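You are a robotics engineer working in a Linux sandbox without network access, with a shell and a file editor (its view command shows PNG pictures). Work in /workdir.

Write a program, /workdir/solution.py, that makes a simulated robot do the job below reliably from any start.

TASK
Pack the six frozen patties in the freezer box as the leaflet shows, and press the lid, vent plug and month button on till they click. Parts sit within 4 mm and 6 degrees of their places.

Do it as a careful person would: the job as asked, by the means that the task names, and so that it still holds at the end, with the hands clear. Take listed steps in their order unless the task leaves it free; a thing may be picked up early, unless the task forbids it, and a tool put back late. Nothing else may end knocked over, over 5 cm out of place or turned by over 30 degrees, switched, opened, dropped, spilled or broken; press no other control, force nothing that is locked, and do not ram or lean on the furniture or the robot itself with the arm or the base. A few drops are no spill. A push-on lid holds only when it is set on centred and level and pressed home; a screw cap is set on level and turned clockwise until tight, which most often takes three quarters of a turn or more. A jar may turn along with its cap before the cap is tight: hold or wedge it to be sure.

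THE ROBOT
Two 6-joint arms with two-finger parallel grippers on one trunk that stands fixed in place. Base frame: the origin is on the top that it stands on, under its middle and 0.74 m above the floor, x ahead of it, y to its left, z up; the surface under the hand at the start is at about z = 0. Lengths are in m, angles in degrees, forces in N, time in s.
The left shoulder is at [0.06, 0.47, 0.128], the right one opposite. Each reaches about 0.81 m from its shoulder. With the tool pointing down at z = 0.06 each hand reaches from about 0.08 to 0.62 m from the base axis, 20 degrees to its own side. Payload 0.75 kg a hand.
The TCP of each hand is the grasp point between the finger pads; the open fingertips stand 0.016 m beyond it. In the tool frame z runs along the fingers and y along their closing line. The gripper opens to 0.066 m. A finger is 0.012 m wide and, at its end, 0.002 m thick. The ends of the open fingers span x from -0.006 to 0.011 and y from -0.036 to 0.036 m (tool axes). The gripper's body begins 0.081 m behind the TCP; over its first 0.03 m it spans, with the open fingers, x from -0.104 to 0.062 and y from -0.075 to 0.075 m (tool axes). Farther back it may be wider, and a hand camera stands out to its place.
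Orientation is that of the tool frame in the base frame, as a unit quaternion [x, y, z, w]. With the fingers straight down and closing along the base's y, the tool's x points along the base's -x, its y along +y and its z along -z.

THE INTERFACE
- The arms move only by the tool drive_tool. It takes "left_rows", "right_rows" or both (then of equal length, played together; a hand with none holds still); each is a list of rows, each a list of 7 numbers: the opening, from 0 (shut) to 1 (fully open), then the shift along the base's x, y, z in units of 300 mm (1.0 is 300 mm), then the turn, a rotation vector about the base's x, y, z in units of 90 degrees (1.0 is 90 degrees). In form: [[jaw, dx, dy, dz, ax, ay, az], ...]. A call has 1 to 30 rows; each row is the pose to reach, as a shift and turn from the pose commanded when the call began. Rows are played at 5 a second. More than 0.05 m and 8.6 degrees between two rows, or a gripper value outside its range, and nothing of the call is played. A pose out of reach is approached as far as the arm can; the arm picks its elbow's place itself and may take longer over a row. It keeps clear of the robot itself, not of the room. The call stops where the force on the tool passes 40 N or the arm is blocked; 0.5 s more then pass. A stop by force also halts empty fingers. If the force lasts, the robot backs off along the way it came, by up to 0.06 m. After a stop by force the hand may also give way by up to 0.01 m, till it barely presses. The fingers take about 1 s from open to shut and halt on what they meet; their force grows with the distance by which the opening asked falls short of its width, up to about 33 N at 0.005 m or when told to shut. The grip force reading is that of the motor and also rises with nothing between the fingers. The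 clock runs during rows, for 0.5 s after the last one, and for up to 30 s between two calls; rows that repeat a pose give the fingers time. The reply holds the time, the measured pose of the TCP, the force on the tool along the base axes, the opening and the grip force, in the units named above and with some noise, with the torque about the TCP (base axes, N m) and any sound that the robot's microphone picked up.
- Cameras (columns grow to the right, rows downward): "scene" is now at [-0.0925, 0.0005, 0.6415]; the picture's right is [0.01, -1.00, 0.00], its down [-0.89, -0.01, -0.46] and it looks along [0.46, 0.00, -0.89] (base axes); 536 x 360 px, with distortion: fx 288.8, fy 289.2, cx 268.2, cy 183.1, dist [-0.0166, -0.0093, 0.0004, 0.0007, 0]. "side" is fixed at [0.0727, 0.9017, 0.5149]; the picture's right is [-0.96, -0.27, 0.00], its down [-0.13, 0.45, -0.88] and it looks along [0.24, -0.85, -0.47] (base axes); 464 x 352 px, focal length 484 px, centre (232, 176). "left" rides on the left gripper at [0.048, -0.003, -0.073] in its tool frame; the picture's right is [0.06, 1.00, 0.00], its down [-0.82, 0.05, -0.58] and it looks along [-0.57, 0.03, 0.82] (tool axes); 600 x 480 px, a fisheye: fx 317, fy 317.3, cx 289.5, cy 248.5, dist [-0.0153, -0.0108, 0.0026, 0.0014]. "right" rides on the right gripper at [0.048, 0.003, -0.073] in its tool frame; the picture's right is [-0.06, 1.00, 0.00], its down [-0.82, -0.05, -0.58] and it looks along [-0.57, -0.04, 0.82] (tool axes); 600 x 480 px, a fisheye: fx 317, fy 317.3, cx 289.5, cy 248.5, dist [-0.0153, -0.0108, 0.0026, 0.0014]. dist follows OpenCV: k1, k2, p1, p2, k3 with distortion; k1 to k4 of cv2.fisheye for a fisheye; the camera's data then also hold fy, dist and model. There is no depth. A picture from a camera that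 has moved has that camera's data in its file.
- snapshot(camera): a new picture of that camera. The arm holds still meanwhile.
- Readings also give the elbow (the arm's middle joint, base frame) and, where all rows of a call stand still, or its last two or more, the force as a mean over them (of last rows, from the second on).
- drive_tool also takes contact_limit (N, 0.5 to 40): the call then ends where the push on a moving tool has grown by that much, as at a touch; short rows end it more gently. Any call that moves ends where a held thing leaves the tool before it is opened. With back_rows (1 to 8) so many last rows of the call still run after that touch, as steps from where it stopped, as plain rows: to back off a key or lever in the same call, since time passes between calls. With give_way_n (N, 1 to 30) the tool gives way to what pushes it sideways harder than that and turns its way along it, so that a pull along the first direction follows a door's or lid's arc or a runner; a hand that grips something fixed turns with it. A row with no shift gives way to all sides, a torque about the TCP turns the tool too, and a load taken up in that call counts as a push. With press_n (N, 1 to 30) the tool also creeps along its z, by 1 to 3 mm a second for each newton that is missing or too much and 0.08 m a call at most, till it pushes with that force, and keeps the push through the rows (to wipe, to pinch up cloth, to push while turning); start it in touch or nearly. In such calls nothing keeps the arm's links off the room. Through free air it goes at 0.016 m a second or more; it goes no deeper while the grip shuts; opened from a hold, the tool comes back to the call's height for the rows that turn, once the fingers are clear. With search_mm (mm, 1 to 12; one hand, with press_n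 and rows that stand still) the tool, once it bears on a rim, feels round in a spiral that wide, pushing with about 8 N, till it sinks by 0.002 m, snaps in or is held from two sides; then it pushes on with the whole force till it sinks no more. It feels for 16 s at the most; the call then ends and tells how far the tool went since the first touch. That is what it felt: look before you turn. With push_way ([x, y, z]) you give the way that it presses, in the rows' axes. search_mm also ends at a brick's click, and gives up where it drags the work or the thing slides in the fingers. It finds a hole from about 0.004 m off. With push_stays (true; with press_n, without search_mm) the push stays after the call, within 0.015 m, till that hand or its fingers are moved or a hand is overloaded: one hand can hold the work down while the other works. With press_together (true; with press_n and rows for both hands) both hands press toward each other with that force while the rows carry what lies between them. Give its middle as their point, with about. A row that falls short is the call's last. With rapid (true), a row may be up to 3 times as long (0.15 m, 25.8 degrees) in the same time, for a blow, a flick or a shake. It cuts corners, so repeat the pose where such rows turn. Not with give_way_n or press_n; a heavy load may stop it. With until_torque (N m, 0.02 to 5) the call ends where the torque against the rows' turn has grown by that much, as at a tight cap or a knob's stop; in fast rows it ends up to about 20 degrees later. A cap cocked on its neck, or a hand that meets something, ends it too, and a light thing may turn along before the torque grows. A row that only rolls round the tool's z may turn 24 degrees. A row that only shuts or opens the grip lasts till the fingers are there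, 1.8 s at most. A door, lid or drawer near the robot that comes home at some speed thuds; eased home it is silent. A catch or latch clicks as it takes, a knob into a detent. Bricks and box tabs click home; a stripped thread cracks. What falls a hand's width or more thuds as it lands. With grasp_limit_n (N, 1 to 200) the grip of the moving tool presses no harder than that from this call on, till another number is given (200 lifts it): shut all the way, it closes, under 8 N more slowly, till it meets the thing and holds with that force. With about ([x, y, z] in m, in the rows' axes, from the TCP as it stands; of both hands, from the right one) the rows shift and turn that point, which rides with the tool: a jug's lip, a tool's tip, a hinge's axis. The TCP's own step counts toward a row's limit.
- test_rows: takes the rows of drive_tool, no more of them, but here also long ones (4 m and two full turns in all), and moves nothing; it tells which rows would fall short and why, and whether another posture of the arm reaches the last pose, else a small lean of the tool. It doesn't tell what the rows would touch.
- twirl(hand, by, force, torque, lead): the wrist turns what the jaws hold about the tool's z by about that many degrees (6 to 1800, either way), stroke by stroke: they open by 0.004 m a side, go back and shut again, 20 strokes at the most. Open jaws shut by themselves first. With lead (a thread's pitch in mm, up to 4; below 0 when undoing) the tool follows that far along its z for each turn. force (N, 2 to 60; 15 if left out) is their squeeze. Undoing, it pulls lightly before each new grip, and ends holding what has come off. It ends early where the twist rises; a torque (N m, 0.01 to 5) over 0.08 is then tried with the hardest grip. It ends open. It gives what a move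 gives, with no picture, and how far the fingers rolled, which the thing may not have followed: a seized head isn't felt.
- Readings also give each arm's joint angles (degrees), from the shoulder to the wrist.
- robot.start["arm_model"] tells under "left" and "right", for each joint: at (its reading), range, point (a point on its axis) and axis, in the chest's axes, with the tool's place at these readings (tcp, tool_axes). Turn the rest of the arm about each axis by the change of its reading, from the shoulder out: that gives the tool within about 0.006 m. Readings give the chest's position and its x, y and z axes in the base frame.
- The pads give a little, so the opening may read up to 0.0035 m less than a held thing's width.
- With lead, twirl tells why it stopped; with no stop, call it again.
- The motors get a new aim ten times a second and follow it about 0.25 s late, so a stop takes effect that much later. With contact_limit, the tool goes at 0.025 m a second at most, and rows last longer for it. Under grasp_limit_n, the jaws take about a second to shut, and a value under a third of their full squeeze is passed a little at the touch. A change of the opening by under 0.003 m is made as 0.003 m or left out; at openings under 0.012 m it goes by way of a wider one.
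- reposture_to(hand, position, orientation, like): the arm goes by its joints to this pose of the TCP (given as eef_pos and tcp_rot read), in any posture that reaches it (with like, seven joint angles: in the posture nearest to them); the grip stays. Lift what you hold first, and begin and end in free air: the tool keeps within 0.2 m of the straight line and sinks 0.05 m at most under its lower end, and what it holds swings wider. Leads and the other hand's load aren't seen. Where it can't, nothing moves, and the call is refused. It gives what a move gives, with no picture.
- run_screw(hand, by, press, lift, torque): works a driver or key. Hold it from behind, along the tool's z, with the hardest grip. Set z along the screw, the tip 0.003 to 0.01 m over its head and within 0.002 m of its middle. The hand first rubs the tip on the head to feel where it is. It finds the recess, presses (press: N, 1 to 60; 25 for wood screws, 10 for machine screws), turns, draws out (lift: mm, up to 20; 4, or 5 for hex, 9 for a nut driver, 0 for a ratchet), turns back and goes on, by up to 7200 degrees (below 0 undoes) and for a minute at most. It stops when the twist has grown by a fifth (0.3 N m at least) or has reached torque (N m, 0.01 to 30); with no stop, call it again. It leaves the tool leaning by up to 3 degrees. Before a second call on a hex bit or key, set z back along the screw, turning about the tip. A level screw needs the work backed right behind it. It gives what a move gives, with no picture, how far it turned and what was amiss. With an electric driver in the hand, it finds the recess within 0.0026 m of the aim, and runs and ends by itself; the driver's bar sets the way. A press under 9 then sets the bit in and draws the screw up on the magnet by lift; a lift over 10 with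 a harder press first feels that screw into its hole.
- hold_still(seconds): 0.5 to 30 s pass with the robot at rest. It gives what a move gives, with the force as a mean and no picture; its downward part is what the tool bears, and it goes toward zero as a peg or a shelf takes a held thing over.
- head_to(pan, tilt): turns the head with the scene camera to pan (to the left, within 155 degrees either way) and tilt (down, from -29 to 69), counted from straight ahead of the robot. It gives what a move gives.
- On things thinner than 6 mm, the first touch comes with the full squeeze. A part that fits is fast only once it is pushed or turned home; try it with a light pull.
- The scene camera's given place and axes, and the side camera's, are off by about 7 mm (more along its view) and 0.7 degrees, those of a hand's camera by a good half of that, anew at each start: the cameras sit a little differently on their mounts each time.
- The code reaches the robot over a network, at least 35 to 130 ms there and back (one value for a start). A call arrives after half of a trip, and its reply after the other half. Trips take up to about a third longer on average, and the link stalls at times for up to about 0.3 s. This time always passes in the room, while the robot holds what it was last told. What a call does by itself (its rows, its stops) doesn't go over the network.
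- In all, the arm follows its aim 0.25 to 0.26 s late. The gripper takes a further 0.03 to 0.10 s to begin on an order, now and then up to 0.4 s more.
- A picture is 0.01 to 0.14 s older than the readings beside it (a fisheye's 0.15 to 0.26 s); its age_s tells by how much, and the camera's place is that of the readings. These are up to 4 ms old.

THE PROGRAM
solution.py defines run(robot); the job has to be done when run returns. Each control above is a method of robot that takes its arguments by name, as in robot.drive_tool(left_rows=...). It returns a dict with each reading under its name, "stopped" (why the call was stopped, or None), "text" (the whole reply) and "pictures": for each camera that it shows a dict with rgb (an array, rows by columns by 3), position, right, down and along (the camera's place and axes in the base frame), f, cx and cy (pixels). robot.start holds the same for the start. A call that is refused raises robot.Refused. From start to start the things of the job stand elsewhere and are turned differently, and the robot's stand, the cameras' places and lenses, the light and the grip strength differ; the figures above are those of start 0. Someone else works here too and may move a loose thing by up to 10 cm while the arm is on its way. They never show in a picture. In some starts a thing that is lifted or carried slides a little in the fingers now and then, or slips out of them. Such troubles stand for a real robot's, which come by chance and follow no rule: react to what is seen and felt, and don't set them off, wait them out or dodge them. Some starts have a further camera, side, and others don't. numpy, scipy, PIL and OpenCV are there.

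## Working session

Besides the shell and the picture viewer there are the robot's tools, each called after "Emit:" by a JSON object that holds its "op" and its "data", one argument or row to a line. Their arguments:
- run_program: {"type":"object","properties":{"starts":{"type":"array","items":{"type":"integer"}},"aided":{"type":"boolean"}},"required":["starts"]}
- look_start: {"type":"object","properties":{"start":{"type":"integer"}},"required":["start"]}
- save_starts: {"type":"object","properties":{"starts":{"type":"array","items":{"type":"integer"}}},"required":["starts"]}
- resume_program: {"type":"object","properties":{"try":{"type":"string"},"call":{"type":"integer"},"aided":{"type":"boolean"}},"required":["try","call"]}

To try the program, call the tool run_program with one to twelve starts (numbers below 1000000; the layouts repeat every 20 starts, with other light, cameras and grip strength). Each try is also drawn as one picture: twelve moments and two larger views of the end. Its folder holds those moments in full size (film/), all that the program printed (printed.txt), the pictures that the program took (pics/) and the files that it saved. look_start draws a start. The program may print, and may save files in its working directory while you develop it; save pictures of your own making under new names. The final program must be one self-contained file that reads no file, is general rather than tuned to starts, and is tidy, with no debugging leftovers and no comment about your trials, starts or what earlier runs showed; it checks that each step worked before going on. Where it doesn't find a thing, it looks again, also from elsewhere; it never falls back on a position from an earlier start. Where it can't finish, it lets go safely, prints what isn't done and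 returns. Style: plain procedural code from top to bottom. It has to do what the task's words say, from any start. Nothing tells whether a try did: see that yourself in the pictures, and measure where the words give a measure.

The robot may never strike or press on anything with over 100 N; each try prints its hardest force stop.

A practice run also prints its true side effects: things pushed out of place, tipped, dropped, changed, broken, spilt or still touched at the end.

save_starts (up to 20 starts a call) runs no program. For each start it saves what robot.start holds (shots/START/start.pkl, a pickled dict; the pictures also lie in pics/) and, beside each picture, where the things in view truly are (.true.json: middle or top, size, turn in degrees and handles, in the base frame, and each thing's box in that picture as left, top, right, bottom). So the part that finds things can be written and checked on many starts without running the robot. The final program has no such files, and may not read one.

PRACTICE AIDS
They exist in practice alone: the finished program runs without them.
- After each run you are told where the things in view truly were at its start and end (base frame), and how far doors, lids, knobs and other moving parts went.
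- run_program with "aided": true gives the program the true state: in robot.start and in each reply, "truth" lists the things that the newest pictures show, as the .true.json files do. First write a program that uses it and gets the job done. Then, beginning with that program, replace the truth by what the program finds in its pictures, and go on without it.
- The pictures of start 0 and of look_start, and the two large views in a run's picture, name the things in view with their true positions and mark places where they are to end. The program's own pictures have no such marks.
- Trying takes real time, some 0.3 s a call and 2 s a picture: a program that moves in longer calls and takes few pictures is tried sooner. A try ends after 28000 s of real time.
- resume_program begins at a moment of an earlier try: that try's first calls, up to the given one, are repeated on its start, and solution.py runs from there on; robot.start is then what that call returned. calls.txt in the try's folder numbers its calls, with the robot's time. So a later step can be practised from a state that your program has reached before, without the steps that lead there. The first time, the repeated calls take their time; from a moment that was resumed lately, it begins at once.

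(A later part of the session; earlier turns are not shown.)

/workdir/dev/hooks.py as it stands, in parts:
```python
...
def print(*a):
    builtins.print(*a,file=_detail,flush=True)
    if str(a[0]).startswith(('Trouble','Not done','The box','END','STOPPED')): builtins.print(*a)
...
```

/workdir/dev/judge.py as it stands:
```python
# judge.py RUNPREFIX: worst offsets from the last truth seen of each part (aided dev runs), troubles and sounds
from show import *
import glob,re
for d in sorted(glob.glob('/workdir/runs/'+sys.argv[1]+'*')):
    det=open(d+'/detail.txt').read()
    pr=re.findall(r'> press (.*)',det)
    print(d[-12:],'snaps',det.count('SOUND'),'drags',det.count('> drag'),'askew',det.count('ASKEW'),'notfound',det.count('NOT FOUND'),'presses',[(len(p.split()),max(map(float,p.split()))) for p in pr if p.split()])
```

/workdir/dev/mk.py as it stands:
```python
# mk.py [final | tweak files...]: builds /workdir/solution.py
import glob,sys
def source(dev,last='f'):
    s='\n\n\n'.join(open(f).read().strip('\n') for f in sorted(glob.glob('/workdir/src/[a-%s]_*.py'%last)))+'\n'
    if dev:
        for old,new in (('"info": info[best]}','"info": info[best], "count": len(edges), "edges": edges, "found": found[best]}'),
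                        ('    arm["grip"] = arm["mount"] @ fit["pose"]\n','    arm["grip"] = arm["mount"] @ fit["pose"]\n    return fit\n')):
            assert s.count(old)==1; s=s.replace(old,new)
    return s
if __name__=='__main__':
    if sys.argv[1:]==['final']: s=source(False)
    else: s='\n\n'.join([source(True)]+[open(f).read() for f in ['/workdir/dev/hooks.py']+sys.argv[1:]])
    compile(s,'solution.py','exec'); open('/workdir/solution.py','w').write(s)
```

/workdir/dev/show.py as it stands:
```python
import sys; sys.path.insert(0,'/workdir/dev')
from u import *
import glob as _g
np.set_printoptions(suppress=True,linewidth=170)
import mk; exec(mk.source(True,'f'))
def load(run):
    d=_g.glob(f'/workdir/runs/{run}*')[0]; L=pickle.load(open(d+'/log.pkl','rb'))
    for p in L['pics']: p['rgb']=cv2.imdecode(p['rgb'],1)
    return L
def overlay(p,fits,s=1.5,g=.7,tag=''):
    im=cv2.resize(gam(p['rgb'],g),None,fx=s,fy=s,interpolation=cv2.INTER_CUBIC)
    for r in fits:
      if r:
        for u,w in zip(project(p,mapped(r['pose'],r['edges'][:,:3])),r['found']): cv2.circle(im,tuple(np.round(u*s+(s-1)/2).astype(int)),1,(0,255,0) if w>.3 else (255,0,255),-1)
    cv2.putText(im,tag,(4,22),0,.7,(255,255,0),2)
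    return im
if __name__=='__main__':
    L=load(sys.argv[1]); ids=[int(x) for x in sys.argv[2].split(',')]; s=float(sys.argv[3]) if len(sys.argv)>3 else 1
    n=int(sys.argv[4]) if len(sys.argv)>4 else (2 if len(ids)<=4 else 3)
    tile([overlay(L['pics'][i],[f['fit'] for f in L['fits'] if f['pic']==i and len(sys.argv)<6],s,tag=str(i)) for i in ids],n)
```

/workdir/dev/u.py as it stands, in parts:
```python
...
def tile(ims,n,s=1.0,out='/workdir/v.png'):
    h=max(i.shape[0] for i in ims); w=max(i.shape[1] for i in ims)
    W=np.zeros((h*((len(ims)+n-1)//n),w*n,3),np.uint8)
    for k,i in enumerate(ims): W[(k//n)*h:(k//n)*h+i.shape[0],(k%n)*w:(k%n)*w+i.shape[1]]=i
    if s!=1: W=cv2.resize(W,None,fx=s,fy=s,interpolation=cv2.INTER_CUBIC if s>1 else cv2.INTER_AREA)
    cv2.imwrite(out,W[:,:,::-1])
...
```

Emit:
{"op": "run_program", "data": {
  "starts": [1000,1001,1002,1013,1014,1015,1016,1017,1018,1019],
  "aided": false
}}

```text
start 1000: the program ran to its end; ended at 1384 s after 741 calls; force stops 0; side effects: none; picture: runs/024_start1000/film.png
truly, at the start (base frame, m): freezer box middle [0.317, -0.007, 0.037], turned 12.0 degrees; patty rack middle [0.345, 0.358, 0.015], turned -90.0 degrees; frozen patty middle [0.282, 0.219, 0.012], turned -90.0 degrees; frozen patty middle [0.382, 0.219, 0.012], turned 40.0 degrees; patty rack middle [0.482, 0.358, 0.015], turned -90.0 degrees; frozen patty middle [0.482, 0.219, 0.012], turned -20.0 degrees; frozen patty middle [0.282, -0.219, 0.012], turned 110.0 degrees; patty rack middle [0.341, -0.358, 0.015], turned -90.0 degrees; frozen patty middle [0.382, -0.219, 0.012], turned 50.0 degrees; frozen patty middle [0.482, -0.219, 0.012], turned -180.0 degrees; freezer box lid middle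 [0.48, -0.351, 0.019], turned -90.0 degrees; vent plug middle [0.152, 0.235, 0.007], turned -84.0 degrees; month button middle [0.037, -0.278, 0.007], turned 132.0 degrees; red tray middle [0.382, -0.315, 0.006], turned -90.0 degrees; freezer box leaflet middle [0.643, 0.0, 0.133], turned -90.0 degrees; black tray middle [0.382, 0.315, 0.006], turned -90.0 degrees
truly, at the end (base frame, m): freezer box middle [0.215, -0.004, 0.037], turned 2.0 degrees; patty rack middle [0.216, -0.005, 0.015], turned -178.0 degrees; frozen patty middle [0.173, -0.008, 0.016], turned -22.0 degrees; frozen patty middle [0.258, -0.004, 0.016], turned 141.0 degrees; patty rack middle [0.216, -0.004, 0.037], turned -178.0 degrees; frozen patty middle [0.172, -0.005, 0.038], turned 70.0 degrees; frozen patty middle [0.259, -0.003, 0.038], turned 30.0 degrees; patty rack middle [0.215, -0.003, 0.059], turned -178.0 degrees; frozen patty middle [0.172, -0.005, 0.06], turned -49.0 degrees; frozen patty middle [0.258, -0.002, 0.06], turned 80.0 degrees; freezer box lid middle [0.215, -0.004, 0.08], turned 2.0 degrees; vent plug middle [0.161, -0.006, 0.085], turned -103.0 degrees; month button middle [0.269, -0.002, 0.085], turned 127.0 degrees; napkin middle [0.374, 0.576, 0.025], its own corners [[0.411, 0.622, 0.001], [0.25, 0.593, 0.008], [0.405, 0.506, 0.036], [0.496, 0.531, 0.002]], 21% lying open; red tray middle [0.382, -0.315, 0.006], turned -90.0 degrees; black tray middle [0.382, 0.315, 0.006], turned -90.0 degrees
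Trouble: the box is not where it was
STOPPED [773.3, 404] stopped in row 7 (right hand): the held thing left the tool; the commanded pose is now the measured one
Trouble: the rack slipped out of the fingers
The box is packed; lid, vent plug and month button have clicked home.
END [1384.2, 741]

start 1001: the program ran to its end; ended at 1173 s after 667 calls; force stops 0; side effects: none; picture: runs/024_start1001/film.png
truly, at the start (base frame, m): freezer box middle [0.336, 0.017, 0.037], turned 137.0 degrees; patty rack middle [0.295, 0.408, 0.015], turned -90.0 degrees; frozen patty middle [0.232, 0.269, 0.012], turned -90.0 degrees; frozen patty middle [0.332, 0.269, 0.012], turned 40.0 degrees; patty rack middle [0.432, 0.408, 0.015], turned -90.0 degrees; frozen patty middle [0.432, 0.269, 0.012], turned -20.0 degrees; frozen patty middle [0.232, -0.169, 0.012], turned 110.0 degrees; patty rack middle [0.291, -0.308, 0.015], turned -90.0 degrees; frozen patty middle [0.332, -0.169, 0.012], turned 50.0 degrees; frozen patty middle [0.432, -0.169, 0.012], turned -180.0 degrees; freezer box lid middle [0.43, -0.301, 0.019], turned -90.0 degrees; vent plug middle [0.072, 0.282, 0.007], turned -40.0 degrees; month button middle [0.028, -0.242, 0.007], turned -112.0 degrees; red tray middle [0.332, -0.265, 0.006], turned -90.0 degrees; freezer box leaflet middle [0.593, 0.05, 0.133], turned -90.0 degrees; black tray middle [0.332, 0.365, 0.006], turned -90.0 degrees
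truly, at the end (base frame, m): freezer box middle [0.231, 0.0, 0.037], turned -177.0 degrees; patty rack middle [0.231, -0.001, 0.015], turned -177.0 degrees; frozen patty middle [0.187, -0.003, 0.016], turned -21.0 degrees; frozen patty middle [0.276, 0.001, 0.016], turned 132.0 degrees; patty rack middle [0.231, 0.0, 0.037], turned -177.0 degrees; frozen patty middle [0.187, -0.002, 0.038], turned 71.0 degrees; frozen patty middle [0.272, 0.002, 0.038], turned 41.0 degrees; patty rack middle [0.231, 0.001, 0.059], turned 3.0 degrees; frozen patty middle [0.273, 0.004, 0.06], turned -28.0 degrees; frozen patty middle [0.187, -0.001, 0.06], turned 92.0 degrees; freezer box lid middle [0.231, 0.0, 0.08], turned 3.0 degrees; vent plug middle [0.177, -0.003, 0.084], turned -69.0 degrees; month button middle [0.285, 0.003, 0.085], turned -120.0 degrees; napkin middle [0.324, 0.626, 0.025], its own corners [[0.362, 0.671, 0.001], [0.201, 0.643, 0.008], [0.355, 0.556, 0.036], [0.446, 0.581, 0.002]], 21% lying open; black tray middle [0.332, 0.365, 0.006], turned -90.0 degrees; red tray middle [0.332, -0.265, 0.006], turned -90.0 degrees
The box is packed; lid, vent plug and month button have clicked home.
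END [1172.9, 667]

start 1002: the program ran to its end; ended at 1141 s after 627 calls; force stops 0; side effects: none; picture: runs/024_start1002/film.png
truly, at the start (base frame, m): freezer box middle [0.209, 0.017, 0.037], turned -8.0 degrees; patty rack middle [0.295, 0.408, 0.015], turned -90.0 degrees; frozen patty middle [0.232, 0.269, 0.012], turned -90.0 degrees; frozen patty middle [0.332, 0.269, 0.012], turned 40.0 degrees; patty rack middle [0.432, 0.408, 0.015], turned -90.0 degrees; frozen patty middle [0.432, 0.269, 0.012], turned -20.0 degrees; frozen patty middle [0.232, -0.169, 0.012], turned 110.0 degrees; patty rack middle [0.291, -0.308, 0.015], turned -90.0 degrees; frozen patty middle [0.332, -0.169, 0.012], turned 50.0 degrees; frozen patty middle [0.432, -0.169, 0.012], turned -180.0 degrees; freezer box lid middle [0.43, -0.301, 0.019], turned -90.0 degrees; vent plug middle [0.134, 0.306, 0.007], turned 125.0 degrees; month button middle [0.082, -0.28, 0.007], turned -146.0 degrees; red tray middle [0.332, -0.265, 0.006], turned -90.0 degrees; freezer box leaflet middle [0.593, 0.05, 0.133], turned -90.0 degrees; black tray middle [0.332, 0.365, 0.006], turned -90.0 degrees
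truly, at the end (base frame, m): freezer box middle [0.209, 0.015, 0.037], turned -8.0 degrees; patty rack middle [0.209, 0.014, 0.015], turned 171.0 degrees; frozen patty middle [0.167, 0.023, 0.016], turned -33.0 degrees; frozen patty middle [0.252, 0.009, 0.016], turned 139.0 degrees; patty rack middle [0.209, 0.015, 0.037], turned 171.0 degrees; frozen patty middle [0.167, 0.021, 0.038], turned 58.0 degrees; frozen patty middle [0.252, 0.007, 0.038], turned 17.0 degrees; patty rack middle [0.21, 0.016, 0.059], turned -8.0 degrees; frozen patty middle [0.253, 0.01, 0.06], turned -42.0 degrees; frozen patty middle [0.167, 0.022, 0.06], turned 59.0 degrees; freezer box lid middle [0.209, 0.015, 0.08], turned -9.0 degrees; vent plug middle [0.156, 0.024, 0.084], turned 85.0 degrees; month button middle [0.263, 0.007, 0.085], turned -160.0 degrees; napkin middle [0.324, 0.626, 0.025], its own corners [[0.362, 0.671, 0.001], [0.201, 0.643, 0.008], [0.355, 0.556, 0.036], [0.446, 0.581, 0.002]], 21% lying open; black tray middle [0.332, 0.365, 0.006], turned -90.0 degrees; red tray middle [0.332, -0.265, 0.006], turned -90.0 degrees
The box is packed; lid, vent plug and month button have clicked home.
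END [1140.4, 627]

start 1013: the program ran to its end; ended at 1323 s after 736 calls; force stops 0; side effects: none; picture: runs/024_start1013/film.png
truly, at the start (base frame, m): freezer box middle [0.285, 0.137, 0.037], turned -13.0 degrees; patty rack middle [0.345, 0.458, 0.015], turned -90.0 degrees; frozen patty middle [0.282, 0.319, 0.012], turned -90.0 degrees; frozen patty middle [0.382, 0.319, 0.012], turned 40.0 degrees; patty rack middle [0.482, 0.458, 0.015], turned -90.0 degrees; frozen patty middle [0.482, 0.319, 0.012], turned -20.0 degrees; frozen patty middle [0.282, -0.119, 0.012], turned 110.0 degrees; patty rack middle [0.341, -0.258, 0.015], turned -90.0 degrees; frozen patty middle [0.382, -0.119, 0.012], turned 50.0 degrees; frozen patty middle [0.482, -0.119, 0.012], turned -180.0 degrees; freezer box lid middle [0.48, -0.251, 0.019], turned -90.0 degrees; vent plug middle [0.139, 0.363, 0.007], turned -157.0 degrees; month button middle [0.137, -0.257, 0.007], turned 165.0 degrees; red tray middle [0.382, -0.215, 0.006], turned -90.0 degrees; black tray middle [0.382, 0.415, 0.006], turned -90.0 degrees; freezer box leaflet middle [0.643, 0.1, 0.133], turned -90.0 degrees
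truly, at the end (base frame, m): freezer box middle [0.213, 0.008, 0.037], turned -1.0 degrees; patty rack middle [0.213, 0.008, 0.015], turned 179.0 degrees; frozen patty middle [0.17, 0.009, 0.016], turned -27.0 degrees; frozen patty middle [0.255, 0.009, 0.016], turned 109.0 degrees; patty rack middle [0.214, 0.009, 0.037], turned 179.0 degrees; frozen patty middle [0.169, 0.01, 0.038], turned 70.0 degrees; frozen patty middle [0.257, 0.008, 0.038], turned 27.0 degrees; patty rack middle [0.212, 0.009, 0.059], turned -1.0 degrees; frozen patty middle [0.255, 0.009, 0.06], turned -25.0 degrees; frozen patty middle [0.17, 0.009, 0.06], turned 68.0 degrees; freezer box lid middle [0.213, 0.008, 0.08], turned -1.0 degrees; vent plug middle [0.159, 0.009, 0.084], turned 163.0 degrees; month button middle [0.267, 0.008, 0.085], turned 162.0 degrees; black tray middle [0.382, 0.415, 0.006], turned -90.0 degrees; napkin middle [0.374, 0.676, 0.025], its own corners [[0.411, 0.722, 0.001], [0.25, 0.693, 0.008], [0.405, 0.606, 0.036], [0.496, 0.631, 0.002]], 21% lying open; red tray middle [0.382, -0.215, 0.006], turned -90.0 degrees
Trouble: the lid is not where it was
The box is packed; lid, vent plug and month button have clicked home.
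END [1323.2, 736]

start 1014: the program ran to its end; ended at 1294 s after 702 calls; force stops 0; side effects: none; picture: runs/024_start1014/film.png
truly, at the start (base frame, m): freezer box middle [0.249, -0.062, 0.037], turned 36.0 degrees; patty rack middle [0.345, 0.358, 0.015], turned -90.0 degrees; frozen patty middle [0.282, 0.219, 0.012], turned -90.0 degrees; frozen patty middle [0.382, 0.219, 0.012], turned 40.0 degrees; patty rack middle [0.482, 0.358, 0.015], turned -90.0 degrees; frozen patty middle [0.482, 0.219, 0.012], turned -20.0 degrees; frozen patty middle [0.282, -0.219, 0.012], turned 110.0 degrees; patty rack middle [0.341, -0.358, 0.015], turned -90.0 degrees; frozen patty middle [0.382, -0.219, 0.012], turned 50.0 degrees; frozen patty middle [0.482, -0.219, 0.012], turned -180.0 degrees; freezer box lid middle [0.48, -0.351, 0.019], turned -90.0 degrees; vent plug middle [0.15, 0.365, 0.007], turned 76.0 degrees; month button middle [0.174, -0.365, 0.007], turned -37.0 degrees; red tray middle [0.382, -0.315, 0.006], turned -90.0 degrees; freezer box leaflet middle [0.643, 0.0, 0.133], turned -90.0 degrees; black tray middle [0.382, 0.315, 0.006], turned -90.0 degrees
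truly, at the end (base frame, m): freezer box middle [0.251, -0.001, 0.037], turned -1.0 degrees; patty rack middle [0.251, -0.002, 0.015], turned 178.0 degrees; frozen patty middle [0.209, -0.001, 0.016], turned -28.0 degrees; frozen patty middle [0.294, -0.003, 0.016], turned 101.0 degrees; patty rack middle [0.25, -0.001, 0.037], turned 178.0 degrees; frozen patty middle [0.206, 0.0, 0.038], turned 70.0 degrees; frozen patty middle [0.294, -0.002, 0.038], turned 28.0 degrees; patty rack middle [0.252, 0.0, 0.059], turned -2.0 degrees; frozen patty middle [0.295, -0.001, 0.06], turned -52.0 degrees; frozen patty middle [0.208, 0.001, 0.06], turned 77.0 degrees; freezer box lid middle [0.251, -0.001, 0.08], turned -2.0 degrees; vent plug middle [0.197, 0.0, 0.085], turned 34.0 degrees; month button middle [0.305, -0.003, 0.085], turned 2.0 degrees; napkin middle [0.374, 0.576, 0.025], its own corners [[0.411, 0.622, 0.001], [0.25, 0.593, 0.008], [0.405, 0.506, 0.036], [0.496, 0.531, 0.002]], 21% lying open; red tray middle [0.382, -0.315, 0.006], turned -90.0 degrees; black tray middle [0.382, 0.315, 0.006], turned -90.0 degrees
The box is packed; lid, vent plug and month button have clicked home.
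END [1293.5, 702]

start 1015: the program ran to its end; ended at 1385 s after 754 calls; force stops 0; side effects: none; picture: runs/024_start1015/film.png
truly, at the start (base frame, m): freezer box middle [0.409, 0.06, 0.037], turned -49.0 degrees; patty rack middle [0.345, 0.458, 0.015], turned -90.0 degrees; frozen patty middle [0.282, 0.319, 0.012], turned -90.0 degrees; frozen patty middle [0.382, 0.319, 0.012], turned 40.0 degrees; patty rack middle [0.482, 0.458, 0.015], turned -90.0 degrees; frozen patty middle [0.482, 0.319, 0.012], turned -20.0 degrees; frozen patty middle [0.282, -0.119, 0.012], turned 110.0 degrees; patty rack middle [0.341, -0.258, 0.015], turned -90.0 degrees; frozen patty middle [0.382, -0.119, 0.012], turned 50.0 degrees; frozen patty middle [0.482, -0.119, 0.012], turned -180.0 degrees; freezer box lid middle [0.48, -0.251, 0.019], turned -90.0 degrees; vent plug middle [0.175, 0.375, 0.007], turned 26.0 degrees; month button middle [0.161, -0.139, 0.007], turned 16.0 degrees; red tray middle [0.382, -0.215, 0.006], turned -90.0 degrees; black tray middle [0.382, 0.415, 0.006], turned -90.0 degrees; freezer box leaflet middle [0.643, 0.1, 0.133], turned -90.0 degrees
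truly, at the end (base frame, m): freezer box middle [0.218, 0.017, 0.037], turned 1.0 degrees; patty rack middle [0.217, 0.017, 0.015], turned -179.0 degrees; frozen patty middle [0.175, 0.015, 0.016], turned -20.0 degrees; frozen patty middle [0.259, 0.019, 0.016], turned 110.0 degrees; patty rack middle [0.217, 0.018, 0.037], turned -179.0 degrees; frozen patty middle [0.173, 0.018, 0.038], turned 71.0 degrees; frozen patty middle [0.259, 0.018, 0.038], turned 63.0 degrees; patty rack middle [0.218, 0.017, 0.059], turned 1.0 degrees; frozen patty middle [0.261, 0.018, 0.06], turned -47.0 degrees; frozen patty middle [0.174, 0.017, 0.06], turned 94.0 degrees; freezer box lid middle [0.218, 0.017, 0.08], turned 1.0 degrees; vent plug middle [0.164, 0.017, 0.084], turned -20.0 degrees; month button middle [0.272, 0.018, 0.085], turned 11.0 degrees; black tray middle [0.382, 0.415, 0.006], turned -90.0 degrees; napkin middle [0.374, 0.676, 0.025], its own corners [[0.412, 0.721, 0.001], [0.251, 0.693, 0.008], [0.405, 0.606, 0.036], [0.496, 0.631, 0.002]], 21% lying open; red tray middle [0.382, -0.215, 0.006], turned -90.0 degrees
Trouble: the patty is not where it was
STOPPED [995.7, 538] stopped in row 6 (right hand): the held thing left the tool; the commanded pose is now the measured one
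Trouble: the lid slipped out of the fingers
The box is packed; lid, vent plug and month button have clicked home.
END [1385.4, 754]

start 1016: the program ran to its end; ended at 1258 s after 702 calls; force stops 0; side effects: none; picture: runs/024_start1016/film.png
truly, at the start (base frame, m): freezer box middle [0.367, 0.034, 0.037], turned 134.0 degrees; patty rack middle [0.345, 0.358, 0.015], turned -90.0 degrees; frozen patty middle [0.282, 0.219, 0.012], turned -90.0 degrees; frozen patty middle [0.382, 0.219, 0.012], turned 40.0 degrees; patty rack middle [0.482, 0.358, 0.015], turned -90.0 degrees; frozen patty middle [0.482, 0.219, 0.012], turned -20.0 degrees; frozen patty middle [0.282, -0.219, 0.012], turned 110.0 degrees; patty rack middle [0.341, -0.358, 0.015], turned -90.0 degrees; frozen patty middle [0.382, -0.219, 0.012], turned 50.0 degrees; frozen patty middle [0.482, -0.219, 0.012], turned -180.0 degrees; freezer box lid middle [0.48, -0.351, 0.019], turned -90.0 degrees; vent plug middle [0.076, 0.222, 0.007], turned 9.0 degrees; month button middle [0.053, -0.249, 0.007], turned 117.0 degrees; freezer box leaflet middle [0.643, 0.0, 0.133], turned -90.0 degrees; red tray middle [0.382, -0.315, 0.006], turned -90.0 degrees; black tray middle [0.382, 0.315, 0.006], turned -90.0 degrees
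truly, at the end (base frame, m): freezer box middle [0.213, -0.011, 0.037], turned 180.0 degrees; patty rack middle [0.214, -0.011, 0.015], turned 179.0 degrees; frozen patty middle [0.171, -0.01, 0.016], turned -28.0 degrees; frozen patty middle [0.257, -0.011, 0.016], turned 152.0 degrees; patty rack middle [0.215, -0.011, 0.037], turned 180.0 degrees; frozen patty middle [0.173, -0.01, 0.038], turned 71.0 degrees; frozen patty middle [0.258, -0.012, 0.038], turned 43.0 degrees; patty rack middle [0.215, -0.01, 0.059], turned 0.0 degrees; frozen patty middle [0.17, -0.011, 0.06], turned 73.0 degrees; freezer box lid middle [0.213, -0.011, 0.08], turned -1.0 degrees; vent plug middle [0.159, -0.011, 0.084], turned 9.0 degrees; month button middle [0.267, -0.012, 0.085], turned 98.0 degrees; napkin middle [0.374, 0.576, 0.025], its own corners [[0.411, 0.622, 0.001], [0.25, 0.593, 0.008], [0.405, 0.506, 0.036], [0.496, 0.531, 0.002]], 21% lying open; black tray middle [0.382, 0.315, 0.006], turned -90.0 degrees; red tray middle [0.382, -0.315, 0.006], turned -90.0 degrees
The box is packed; lid, vent plug and month button have clicked home.
END [1258.2, 702]

start 1017: the program ran to its end; ended at 1206 s after 657 calls; force stops 0; side effects: none; picture: runs/024_start1017/film.png
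truly, at the start (base frame, m): freezer box middle [0.251, 0.133, 0.037], turned -169.0 degrees; patty rack middle [0.345, 0.458, 0.015], turned -90.0 degrees; frozen patty middle [0.282, 0.319, 0.012], turned -90.0 degrees; frozen patty middle [0.382, 0.319, 0.012], turned 40.0 degrees; patty rack middle [0.482, 0.458, 0.015], turned -90.0 degrees; frozen patty middle [0.482, 0.319, 0.012], turned -20.0 degrees; frozen patty middle [0.282, -0.119, 0.012], turned 110.0 degrees; patty rack middle [0.341, -0.258, 0.015], turned -90.0 degrees; frozen patty middle [0.382, -0.119, 0.012], turned 50.0 degrees; frozen patty middle [0.482, -0.119, 0.012], turned -180.0 degrees; freezer box lid middle [0.48, -0.251, 0.019], turned -90.0 degrees; vent plug middle [0.204, 0.545, 0.007], turned -170.0 degrees; month button middle [0.136, -0.23, 0.007], turned -88.0 degrees; red tray middle [0.382, -0.215, 0.006], turned -90.0 degrees; black tray middle [0.382, 0.415, 0.006], turned -90.0 degrees; freezer box leaflet middle [0.643, 0.1, 0.133], turned -90.0 degrees
truly, at the end (base frame, m): freezer box middle [0.219, 0.011, 0.037], turned -179.0 degrees; patty rack middle [0.22, 0.01, 0.015], turned -179.0 degrees; frozen patty middle [0.177, 0.012, 0.016], turned -21.0 degrees; frozen patty middle [0.264, 0.011, 0.016], turned 130.0 degrees; patty rack middle [0.22, 0.011, 0.037], turned -179.0 degrees; frozen patty middle [0.177, 0.01, 0.038], turned 70.0 degrees; frozen patty middle [0.263, 0.013, 0.038], turned 33.0 degrees; patty rack middle [0.221, 0.011, 0.059], turned 1.0 degrees; frozen patty middle [0.264, 0.01, 0.06], turned -26.0 degrees; frozen patty middle [0.177, 0.01, 0.06], turned -108.0 degrees; freezer box lid middle [0.219, 0.011, 0.08], turned 1.0 degrees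; vent plug middle [0.165, 0.01, 0.084], turned 99.0 degrees; month button middle [0.273, 0.012, 0.085], turned -86.0 degrees; black tray middle [0.382, 0.415, 0.006], turned -90.0 degrees; napkin middle [0.374, 0.676, 0.025], its own corners [[0.411, 0.722, 0.001], [0.25, 0.693, 0.008], [0.405, 0.606, 0.036], [0.496, 0.631, 0.002]], 21% lying open; red tray middle [0.382, -0.215, 0.006], turned -90.0 degrees
The box is packed; lid, vent plug and month button have clicked home.
END [1206.0, 657]

start 1018: the program ran to its end; ended at 1217 s after 647 calls; force stops 0; side effects: none; picture: runs/024_start1018/film.png
truly, at the start (base frame, m): freezer box middle [0.311, 0.102, 0.037], turned -12.0 degrees; patty rack middle [0.295, 0.408, 0.015], turned -90.0 degrees; frozen patty middle [0.232, 0.269, 0.012], turned -90.0 degrees; frozen patty middle [0.332, 0.269, 0.012], turned 40.0 degrees; patty rack middle [0.432, 0.408, 0.015], turned -90.0 degrees; frozen patty middle [0.432, 0.269, 0.012], turned -20.0 degrees; frozen patty middle [0.232, -0.169, 0.012], turned 110.0 degrees; patty rack middle [0.291, -0.308, 0.015], turned -90.0 degrees; frozen patty middle [0.332, -0.169, 0.012], turned 50.0 degrees; frozen patty middle [0.432, -0.169, 0.012], turned -180.0 degrees; freezer box lid middle [0.43, -0.301, 0.019], turned -90.0 degrees; vent plug middle [0.015, 0.327, 0.007], turned 18.0 degrees; month button middle [0.202, -0.259, 0.011], turned 66.0 degrees; red tray middle [0.332, -0.265, 0.006], turned -90.0 degrees; freezer box leaflet middle [0.593, 0.05, 0.133], turned -90.0 degrees; black tray middle [0.332, 0.365, 0.006], turned -90.0 degrees
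truly, at the end (base frame, m): freezer box middle [0.209, -0.012, 0.037], turned 1.0 degrees; patty rack middle [0.209, -0.012, 0.015], turned -179.0 degrees; frozen patty middle [0.165, -0.011, 0.016], turned -28.0 degrees; frozen patty middle [0.253, -0.01, 0.016], turned 152.0 degrees; patty rack middle [0.209, -0.013, 0.037], turned -179.0 degrees; frozen patty middle [0.166, -0.014, 0.038], turned 71.0 degrees; frozen patty middle [0.252, -0.014, 0.038], turned 27.0 degrees; patty rack middle [0.209, -0.012, 0.059], turned 1.0 degrees; frozen patty middle [0.251, -0.012, 0.06], turned -22.0 degrees; frozen patty middle [0.166, -0.012, 0.06], turned 78.0 degrees; freezer box lid middle [0.209, -0.012, 0.08], turned 1.0 degrees; vent plug middle [0.155, -0.012, 0.084], turned 38.0 degrees; month button middle [0.263, -0.011, 0.085], turned -166.0 degrees; black tray middle [0.332, 0.365, 0.006], turned -90.0 degrees; napkin middle [0.324, 0.626, 0.025], its own corners [[0.361, 0.672, 0.001], [0.2, 0.643, 0.008], [0.355, 0.556, 0.036], [0.446, 0.581, 0.002]], 21% lying open; red tray middle [0.332, -0.265, 0.006], turned -90.0 degrees
The box is packed; lid, vent plug and month button have clicked home.
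END [1216.8, 647]

start 1019: the program ran to its end; ended at 1345 s after 757 calls; force stops 0; side effects: none; picture: runs/024_start1019/film.png
truly, at the start (base frame, m): freezer box middle [0.326, 0.088, 0.037], turned 99.0 degrees; patty rack middle [0.345, 0.458, 0.015], turned -90.0 degrees; frozen patty middle [0.282, 0.319, 0.012], turned -90.0 degrees; frozen patty middle [0.382, 0.319, 0.012], turned 40.0 degrees; patty rack middle [0.482, 0.458, 0.015], turned -90.0 degrees; frozen patty middle [0.482, 0.319, 0.012], turned -20.0 degrees; frozen patty middle [0.282, -0.119, 0.012], turned 110.0 degrees; patty rack middle [0.341, -0.258, 0.015], turned -90.0 degrees; frozen patty middle [0.382, -0.119, 0.012], turned 50.0 degrees; frozen patty middle [0.482, -0.119, 0.012], turned -180.0 degrees; freezer box lid middle [0.48, -0.251, 0.019], turned -90.0 degrees; vent plug middle [0.178, 0.481, 0.007], turned -46.0 degrees; month button middle [0.087, -0.269, 0.007], turned -66.0 degrees; red tray middle [0.382, -0.215, 0.006], turned -90.0 degrees; freezer box leaflet middle [0.643, 0.1, 0.133], turned -90.0 degrees; black tray middle [0.382, 0.415, 0.006], turned -90.0 degrees
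truly, at the end (base frame, m): freezer box middle [0.223, 0.014, 0.037], turned -176.0 degrees; patty rack middle [0.224, 0.013, 0.015], turned -177.0 degrees; frozen patty middle [0.18, 0.01, 0.016], turned -11.0 degrees; frozen patty middle [0.266, 0.017, 0.016], turned 120.0 degrees; patty rack middle [0.223, 0.015, 0.037], turned -176.0 degrees; frozen patty middle [0.18, 0.01, 0.038], turned 70.0 degrees; frozen patty middle [0.268, 0.018, 0.038], turned 42.0 degrees; patty rack middle [0.223, 0.014, 0.059], turned 3.0 degrees; frozen patty middle [0.267, 0.016, 0.06], turned -39.0 degrees; frozen patty middle [0.18, 0.012, 0.06], turned -108.0 degrees; freezer box lid middle [0.223, 0.014, 0.08], turned 3.0 degrees; vent plug middle [0.169, 0.011, 0.084], turned -136.0 degrees; month button middle [0.277, 0.017, 0.085], turned -54.0 degrees; black tray middle [0.382, 0.415, 0.006], turned -90.0 degrees; napkin middle [0.374, 0.676, 0.025], its own corners [[0.411, 0.722, 0.001], [0.25, 0.693, 0.008], [0.405, 0.606, 0.036], [0.496, 0.631, 0.002]], 21% lying open; red tray middle [0.382, -0.215, 0.006], turned -90.0 degrees
Trouble: the rack is not where it was
The box is packed; lid, vent plug and month button have clicked home.
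END [1345.0, 757]
```

```bash
cd /workdir && (cd dev; python3 judge.py 024); grep -n -E "=====|check_seat|box 0|box 1|> drag|SOUND" runs/024_start1016/detail.txt | tail -22 | cut -c1-130; echo; grep -n -B5 -A22 "STOPPED" runs/024_start1000/detail.txt | cut -c1-170
```

```text
24_start1000 snaps 3 drags 2 askew 0 notfound 2 presses [(15, 27.0), (11, 27.0), (13, 24.0)]
24_start1001 snaps 3 drags 1 askew 0 notfound 0 presses [(15, 25.0), (12, 25.0), (16, 24.0)]
24_start1002 snaps 3 drags 1 askew 0 notfound 0 presses [(13, 24.0), (9, 23.0), (21, 23.0)]
24_start1013 snaps 3 drags 3 askew 0 notfound 2 presses [(16, 28.0), (14, 27.0), (17, 24.0)]
24_start1014 snaps 3 drags 1 askew 0 notfound 0 presses [(15, 24.0), (11, 23.0), (16, 25.0)]
24_start1015 snaps 3 drags 1 askew 0 notfound 2 presses [(15, 28.0), (11, 25.0), (19, 26.0)]
24_start1016 snaps 3 drags 1 askew 0 notfound 0 presses [(12, 23.0), (13, 23.0), (15, 27.0)]
24_start1017 snaps 3 drags 0 askew 0 notfound 0 presses [(15, 25.0), (14, 24.0), (17, 27.0)]
24_start1018 snaps 3 drags 0 askew 0 notfound 0 presses [(13, 24.0), (13, 23.0), (17, 24.0)]
24_start1019 snaps 3 drags 3 askew 0 notfound 2 presses [(13, 25.0), (21, 30.0), (14, 24.0)]
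122:   > check_seat off patty [ 0.2 -0.5  0.5] 
123:  [52] box 1.00 n211 at [193.8  -5.6  73. ] 2.0 moved [-3.1  1.4 -0.1 -0.4]
124:===== deliver [652.8, 353] ('rack', [0.338, -0.34])
131:  [56] box 0.99 n101 at [194.3  -6.9  73. ] 2.2 moved [ 0.5 -1.3 -0.   0.2]
133:  [57] box 1.00 n97 at [194.4  -7.1  72.9] 2.2 moved [ 0.1 -0.1 -0.   0. ]
138:  [59] box 0.85 n208 at [194.2  -6.6  72.9] 2.2 moved [-0.2  0.5  0.  -0. ]
140:   > check_seat off rack [0.7 0.8 0.1] 
141:===== deliver [734.6, 402] ('patty', [0.383, -0.205])
157:   > check_seat off patty [-0.3 -1.4  0.9] 
158:===== deliver [813.0, 450] ('patty', [0.48, -0.203])
174:   > check_seat off patty [-1.2 -1.4 -0.1] 
175:  [74] box 0.88 n212 at [194.7  -4.9  73. ] 2.1 moved [-2.8 -0.3  0.5 -0.1]
176:===== deliver [892.2, 496] ('lid', [0.47, -0.333])
183:  [78] box 0.61 n90 at [194.8  -5.7  72.9] 2.1 moved [ 0.1 -0.8 -0.1 -0. ]
185:  [79] box 0.64 n86 at [194.8  -5.7  72.9] 2.1 moved [-0. -0. -0. -0.]
189:SOUND [964.3, 540] heard: snap
193:===== deliver [990.1, 551] ('plug', [0.08, 0.23])
208:   > check_seat off plug [ 0.2 -0.2  2.7] 
210:SOUND [1099.7, 615] heard: snap
213:===== deliver [1128.0, 628] ('button', [0.055, -0.235])
228:   > check_seat off button [-0.  -0.4  1.9] 
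230:SOUND [1239.5, 693] heard: snap

138-===== deliver [741.2, 387] ('rack', [0.33, -0.363])
139-  [60] rack 0.80 n230 at [ 337.3 -366.8    3.8] -92.1 moved [ 7.3 -4.3  1.8 -2.1]
140-  [61] rack 0.79 n162 at [ 337.4 -366.5    3.8] -92.1 moved [ 0.1  0.3  0.  -0. ]
141-   > lower z 0.0298 miss [ 0.4  0.6 -0.1 -0.2  0.1  0.3] F [0.3 0.  3.8] 0.0001
142-   > grasp rack right yaw -3 wrist -24 lean 0 room 0.148 opening 0.0070 
143:STOPPED [773.3, 404] stopped in row 7 (right hand): the held thing left the tool; the commanded pose is now the measured one
144-Trouble: the rack slipped out of the fingers
145-===== survey [780.8, 408] 
146-  [62] scene
147-  [63] box 0.95 n250 at [212.   -1.6  72.8] 1.0 moved [-14.8  -5.4  -0.2  -0.2]
148-   > survey leaflet [0.535 0.007] lid[ 448 -345] rack[ 313 -355] patty[ 360 -218] patty[ 460 -215] plug[138 240] button[  15 -273] 
149-  [64] box 1.00 n216 at [222.4  -7.5  72.9] 0.3 moved [10.4 -5.8  0.  -0.7]
150-===== deliver [816.3, 419] ('rack', [0.313, -0.355])
151-  [65] rack 0.82 n268 at [ 334.5 -367.4    3.3] -92.6 moved [ 22.  -12.4   1.3  -2.6]
152-  [66] rack 0.75 n165 at [ 334.6 -368.1    3.3] -92.5 moved [ 0.1 -0.7  0.   0.1]
153-   > lower z 0.0293 miss [ 0.3  0.2  0.3  0.3  0.  -0.3] F [0.5 0.  4.2] -0.0003
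154-   > grasp rack right yaw 178 wrist 158 lean -0 room 0.123 opening 0.0070 
155-  [67] held rack 0.65 n123 at [-6.1 -0.5 24. ] change [ 1.9 -0.5 -0.3  0.2  0.4 -0.2]
156-  [68] held rack 0.53 n122 at [-6.7 -0.4 24.1] change [-0.6  0.1  0.1 -0.2  0.2  0.2]
157-  [68] box 0.98 n97 at [221.9  -8.1  72.9] 0.3 moved [-0.5 -0.6  0.   0. ]
158-  [69] held rack 0.52 n124 at [-6.4 -0.4 24.1] change [ 0.3 -0.  -0.   0.  -0.3  0.3]
159-  [69] box 0.97 n94 at [222.1  -8.1  72.9] 0.4 moved [ 0.1 -0.  -0.   0. ]
160-  [70] held rack 0.52 n124 at [-6.4  0.1 24.1] change [ 0.   0.4  0.1  0.3 -0.   0. ]
161-   > lower z 0.0911 miss [ 0.5  1.1 -1.5 -0.1  0.   0.2] F [0.3 1.6 2.8] 0.0015
162-   > lower z 0.0710 miss [ 0.6 -1.2 -1.2 -0.1  0.2  0. ] F [-1.1 -4.1  5.8] 0.0012
163-   > release opening 0.0190 
164-  [71] box 0.88 n212 at [221.9  -8.2  73. ] 0.3 moved [-0.2 -0.1  0.1 -0.1]
165-  [71] rack 0.79 n221 at [221.3  -6.7  48.2] -179.4 moved [-0.6  1.6  0.2  0.4]
```

View /workdir/runs/024_start1016/film.png

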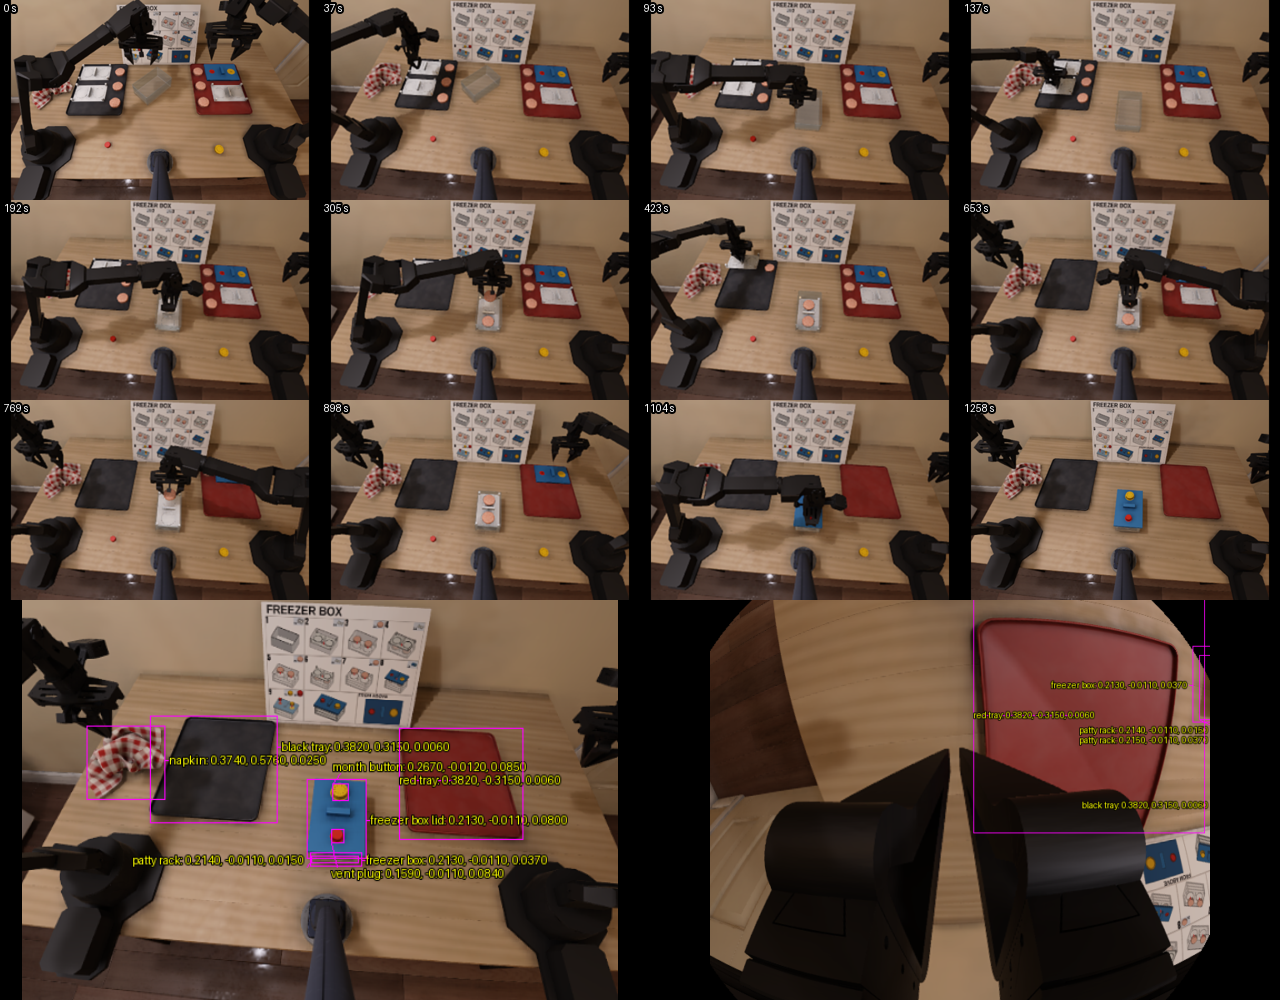

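```bash
cd /workdir/dev; cat > margins.py <<'EOF'
from show import *
import glob,collections
S=collections.defaultdict(list)
for pre in sys.argv[1:]:
  for d in sorted(glob.glob('/workdir/runs/%s*'%pre)):
    L=pickle.load(open(d+'/log.pkl','rb')); tag=d.split('_start')[1]
    for f in L['fits']:
        k=f['what']
        if k!='fingers' and not k.startswith('held'):
            arm,thing,span,others,kw=pickle.loads(f['before'])
            k+=(' sits' if thing['sits'] else ' placed' if 'holder' in thing else ' loose')+(' past '+arm['held']['kind'] if arm['held'] else '')
        S[k].append((f['fit']['share'] if f['fit'] else 0,tag,f['pic'],f['fit']['count'] if f['fit'] else 0))
for k in sorted(S):
    v=sorted(S[k]); ok=[x for x in v if x[0]>0]; seen=[]; low=[]
    for x in ok:
        if x[1] not in seen: seen.append(x[1]); low.append('%.2f(%s/%d)'%x[:3])
    print('%-24s n%4d none %2d med %.2f mincount %3d low'%(k,len(v),len(v)-len(ok),np.median([x[0] for x in ok]),min(x[3] for x in ok)),*low[:4])
EOF
python3 margins.py 022 023 024; grep -n -B3 -A3 "NOT FOUND" ../runs/024_start10{00,13,15,19}/detail.txt | grep -E "NOT FOUND|deliver|\] (box|lid|rack|patty) [01]" | sed 's/.*024_start//;s/.detail.txt//' | cut -c1-130;  grep -n -B4 -A9 "STOPPED" ../runs/024_start1015/detail.txt | cut -c1-150
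```

```text
box sits                 n 355 none  2 med 0.93 mincount 103 low 0.51(1014/5) 0.55(125/65) 0.59(132/7) 0.72(123/80)
box sits past lid        n  69 none 16 med 0.57 mincount  36 low 0.48(125/84) 0.49(123/86) 0.51(129/85) 0.55(132/79)
box sits past rack       n 156 none  0 med 1.00 mincount  41 low 0.81(125/61) 0.86(123/57) 0.89(124/64) 0.89(129/57)
button loose             n  52 none  0 med 0.84 mincount 132 low 0.66(129/92) 0.68(123/98) 0.69(125/126) 0.71(131/98)
button placed            n  26 none  0 med 0.73 mincount 133 low 0.67(1018/95) 0.68(125/101) 0.69(131/104) 0.70(1000/108)
fingers                  n  55 none  0 med 1.00 mincount 114 low 0.86(1015/2) 0.89(1017/0) 0.95(125/0) 0.96(123/0)
held button              n 104 none  0 med 0.79 mincount 109 low 0.74(1001/93) 0.74(1002/89) 0.74(1014/95) 0.75(125/100)
held lid                 n 130 none  0 med 1.00 mincount  68 low 0.98(125/85) 0.99(1015/91) 0.99(123/78) 1.00(1000/89)
held patty               n 624 none  0 med 1.00 mincount  47 low 0.85(1014/48) 0.88(131/17) 0.88(128/48) 0.90(124/69)
held plug                n 141 none  0 med 0.78 mincount  90 low 0.61(1017/85) 0.61(1014/86) 0.62(131/93) 0.63(125/109)
held rack                n 312 none  0 med 0.67 mincount 113 low 0.52(125/61) 0.52(1000/69) 0.53(130/57) 0.53(1017/58)
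lid loose                n  81 none  6 med 1.00 mincount 114 low 1.00(1000/87) 1.00(1001/75) 1.00(1002/72) 1.00(1013/77)
lid sits                 n 112 none  0 med 1.00 mincount 105 low 0.94(128/90) 0.94(1018/88) 0.94(130/99) 0.94(125/125)
lid sits past button     n  52 none  0 med 1.00 mincount  75 low 0.99(123/100) 0.99(132/124) 1.00(1000/105) 1.00(1001/93)
lid sits past plug       n  74 none  0 med 1.00 mincount  92 low 1.00(1000/97) 1.00(1001/85) 1.00(1002/82) 1.00(1013/93)
patty loose              n 322 none  6 med 1.00 mincount  60 low 0.88(132/26) 0.92(125/39) 0.93(1001/46) 0.93(1016/15)
patty placed             n 188 none  0 med 1.00 mincount  60 low 0.93(1019/73) 0.95(1002/48) 0.95(125/90) 0.95(128/52)
plug loose               n  54 none  0 med 0.77 mincount 120 low 0.58(1016/82) 0.58(124/109) 0.59(127/82) 0.63(128/83)
plug placed              n  35 none  0 med 0.60 mincount 136 low 0.51(125/93) 0.52(1017/88) 0.52(128/89) 0.53(1019/95)
rack loose               n 170 none  7 med 0.80 mincount 112 low 0.64(129/10) 0.68(132/8) 0.74(1014/54) 0.75(1000/66)
rack placed              n  78 none  0 med 0.78 mincount 218 low 0.73(131/60) 0.74(123/59) 0.74(124/42) 0.75(132/45)
rack sits                n 188 none  0 med 0.81 mincount 141 low 0.69(132/75) 0.69(127/66) 0.70(124/26) 0.71(128/67)
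rack sits past patty     n 312 none  0 med 0.78 mincount  79 low 0.66(125/22) 0.66(131/19) 0.68(124/23) 0.70(132/63)
1000-5-  [3] box 1.00 n211 at [322.6 -14.2  73. ] 9.3 moved [  0.7 -13.4   0.   -3. ]
1000-7-  [4] box 0.99 n135 at [322.5 -15.7  73. ] 9.8 moved [-0.2 -1.5  0.   0.5]
1000:8:  [5] box NOT FOUND
1000:9:  [6] box NOT FOUND
1013-185-  [76] box 0.96 n214 at [229.7   4.7  73.1] -3.3 moved [1.5 1.1 0.4 0.5]
1013-186-===== deliver [950.9, 526] ('lid', [0.465, -0.253])
1013-187-  [77] lid 1.00 n181 at [ 486.9 -263.3   18.3] -93.1 moved [ 21.9 -10.8   4.3  -3.1]
1013:188:  [78] lid NOT FOUND
1013:189:  [79] lid NOT FOUND
1015-107-  [46] box 1.00 n213 at [199.3  19.8  73. ] 3.0 moved [-12.7   4.1   0.4   2.9]
1015-108-===== deliver [591.4, 312] ('patty', [0.268, -0.12])
1015-109-  [47] patty 0.97 n60 at [ 268.  -112.8    2.7] 0.0 moved [0.5 7.2 0.7 0. ]
1015:110:  [48] patty NOT FOUND
1015:111:  [49] patty NOT FOUND
1019-13-  [6] box 0.92 n210 at [213.6  14.   72.9] -0.4 moved [ 3.7 -0.8 -0.1 -0.2]
1019-14-===== deliver [108.9, 43] ('rack', [0.323, 0.45])
1019-15-  [7] rack 0.80 n227 at [343.4 448.9   3.3] -94.3 moved [20.9 -1.1  1.3 -4.3]
1019:16:  [8] rack NOT FOUND
1019:17:  [9] rack NOT FOUND
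190-  [84] lid 1.00 n124 at [ 472.2 -238.2   15.3] -87.4 moved [-0.  -0.3  0.1 -0. ]
191-   > lower z 0.0353 miss [ 0.9  0.3 -0.5 -0.1 -0.2 -0.2] F [-5.3 -3.   2.1] 0.0005
192-   > grasp lid right yaw 3 wrist -27 lean 0 room 0.043 opening 0.0155 
193-  [85] held lid 1.00 n82 at [-9.9 -0.  18.5] change [-1.9 -0.  -0.3  0.  -0.4  0.2]
194:STOPPED [995.7, 538] stopped in row 6 (right hand): the held thing left the tool; the commanded pose is now the measured one
195-Trouble: the lid slipped out of the fingers
196-===== survey [997.5, 539] 
197-  [86] scene
198-  [87] box 0.87 n213 at [211.9  14.4  73. ] 0.4 moved [-9.9 -5.8 -0.   1. ]
199-   > survey leaflet [0.53  0.099] lid[ 420 -238] plug[163 365] button[ 148 -138] 
200-  [88] box 0.92 n208 at [200.6  20.7  72.9] 3.0 moved [-11.3   6.3  -0.1   2.6]
201-===== deliver [1035.0, 550] ('lid', [0.42, -0.238])
202-  [89] lid 1.00 n182 at [ 439.7 -228.7   15.5] -101.6 moved [  19.7    8.8    1.5 -179.6]
203-  [90] lid 1.00 n123 at [ 439.7 -228.7   15.6] -101.5 moved [-0.  -0.1  0.1  0.1]
```

```bash
cd /workdir/dev; sed -n 1,16p ../runs/024_start1014/detail.txt | cut -c1-150; python3 - <<'EOF'
from show import *
ims=[]
for run,ids in (('024_start1014',[4,5]),('024_start1000',[4,5,69]),('024_start1017',[58])):
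    L=load(run)
    for i in ids:
        F=[f for f in L['fits'] if f['pic']==i][:1]
        ims.append(overlay(L['pics'][i],[f['fit'] for f in F],1.05,tag='%s %d'%(run[-4:],i)))
        r=F[0]['fit']
        if r: lk=r['edges'][:,9]; print(run,i,F[0]['what'],{int(k):'%d/%d'%((r['found'][lk==k]>.3).sum(),(lk==k).sum()) for k in set(lk)})
tile(ims,3)
EOF
```

```text
  fingers 1.00
  fingers 1.00
===== survey [23.2, 7] 
  [2] scene
  [3] box 1.00 n213 at [262.5 -60.7  73. ] 37.7 moved [ 6.7 -5.9 -0.   1.3]
   > survey leaflet [0.562 0.004] lid[ 483 -345] rack[493 365] rack[355 365] rack[ 348 -353] patty[ 290 -215] patty[293 225] patty[495 225] patty[ 390
  [4] box 0.96 n134 at [259.7 -64.6  73. ] 36.9 moved [-2.8 -3.9 -0.  -0.8]
  [5] box 0.51 n114 at [257.3 -49.1  73.3] 38.5 moved [-2.5 15.5  0.4  1.6]
   > lower z 0.0713 miss [ 0.2  0.2 -0.4 -0.1  0.  -0.1] F [0.4 1.1 4.6] 0.0004
   > grasp box right yaw 38 wrist -20 lean 0 room 0.174 opening 0.0026 
   > lower z 0.0696 miss [ 0.  -0.5 -1.6 -0.2  0.1  0.2] F [-1.2 -3.6  6.4] 0.0016
   > release opening 0.0146 
  [6] box 0.64 n212 at [220.7  -3.3  73.1] -0.3 moved [ 0.5  1.3  0.1 -0.1]
  [7] box 0.89 n211 at [240.4 -11.1  73. ] 1.1 moved [19.8 -7.8 -0.1  1.5]
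===== deliver [129.3, 49] ('rack', [0.355, 0.365])
  [8] rack 0.80 n244 at [346.7 348.    4. ] -86.9 moved [ -8.3 -17.    2.    3.1]
024_start1014 4 box {4: '67/67', 7: '62/67'}
024_start1014 5 box {4: '36/70', 7: '22/44'}
024_start1000 4 box {4: '68/68', 7: '65/67'}
024_start1000 69 held rack {0: '51/81', 1: '11/29', 5: '3/14'}
024_start1017 58 held rack {0: '37/73', 1: '6/18', 5: '17/23'}
```

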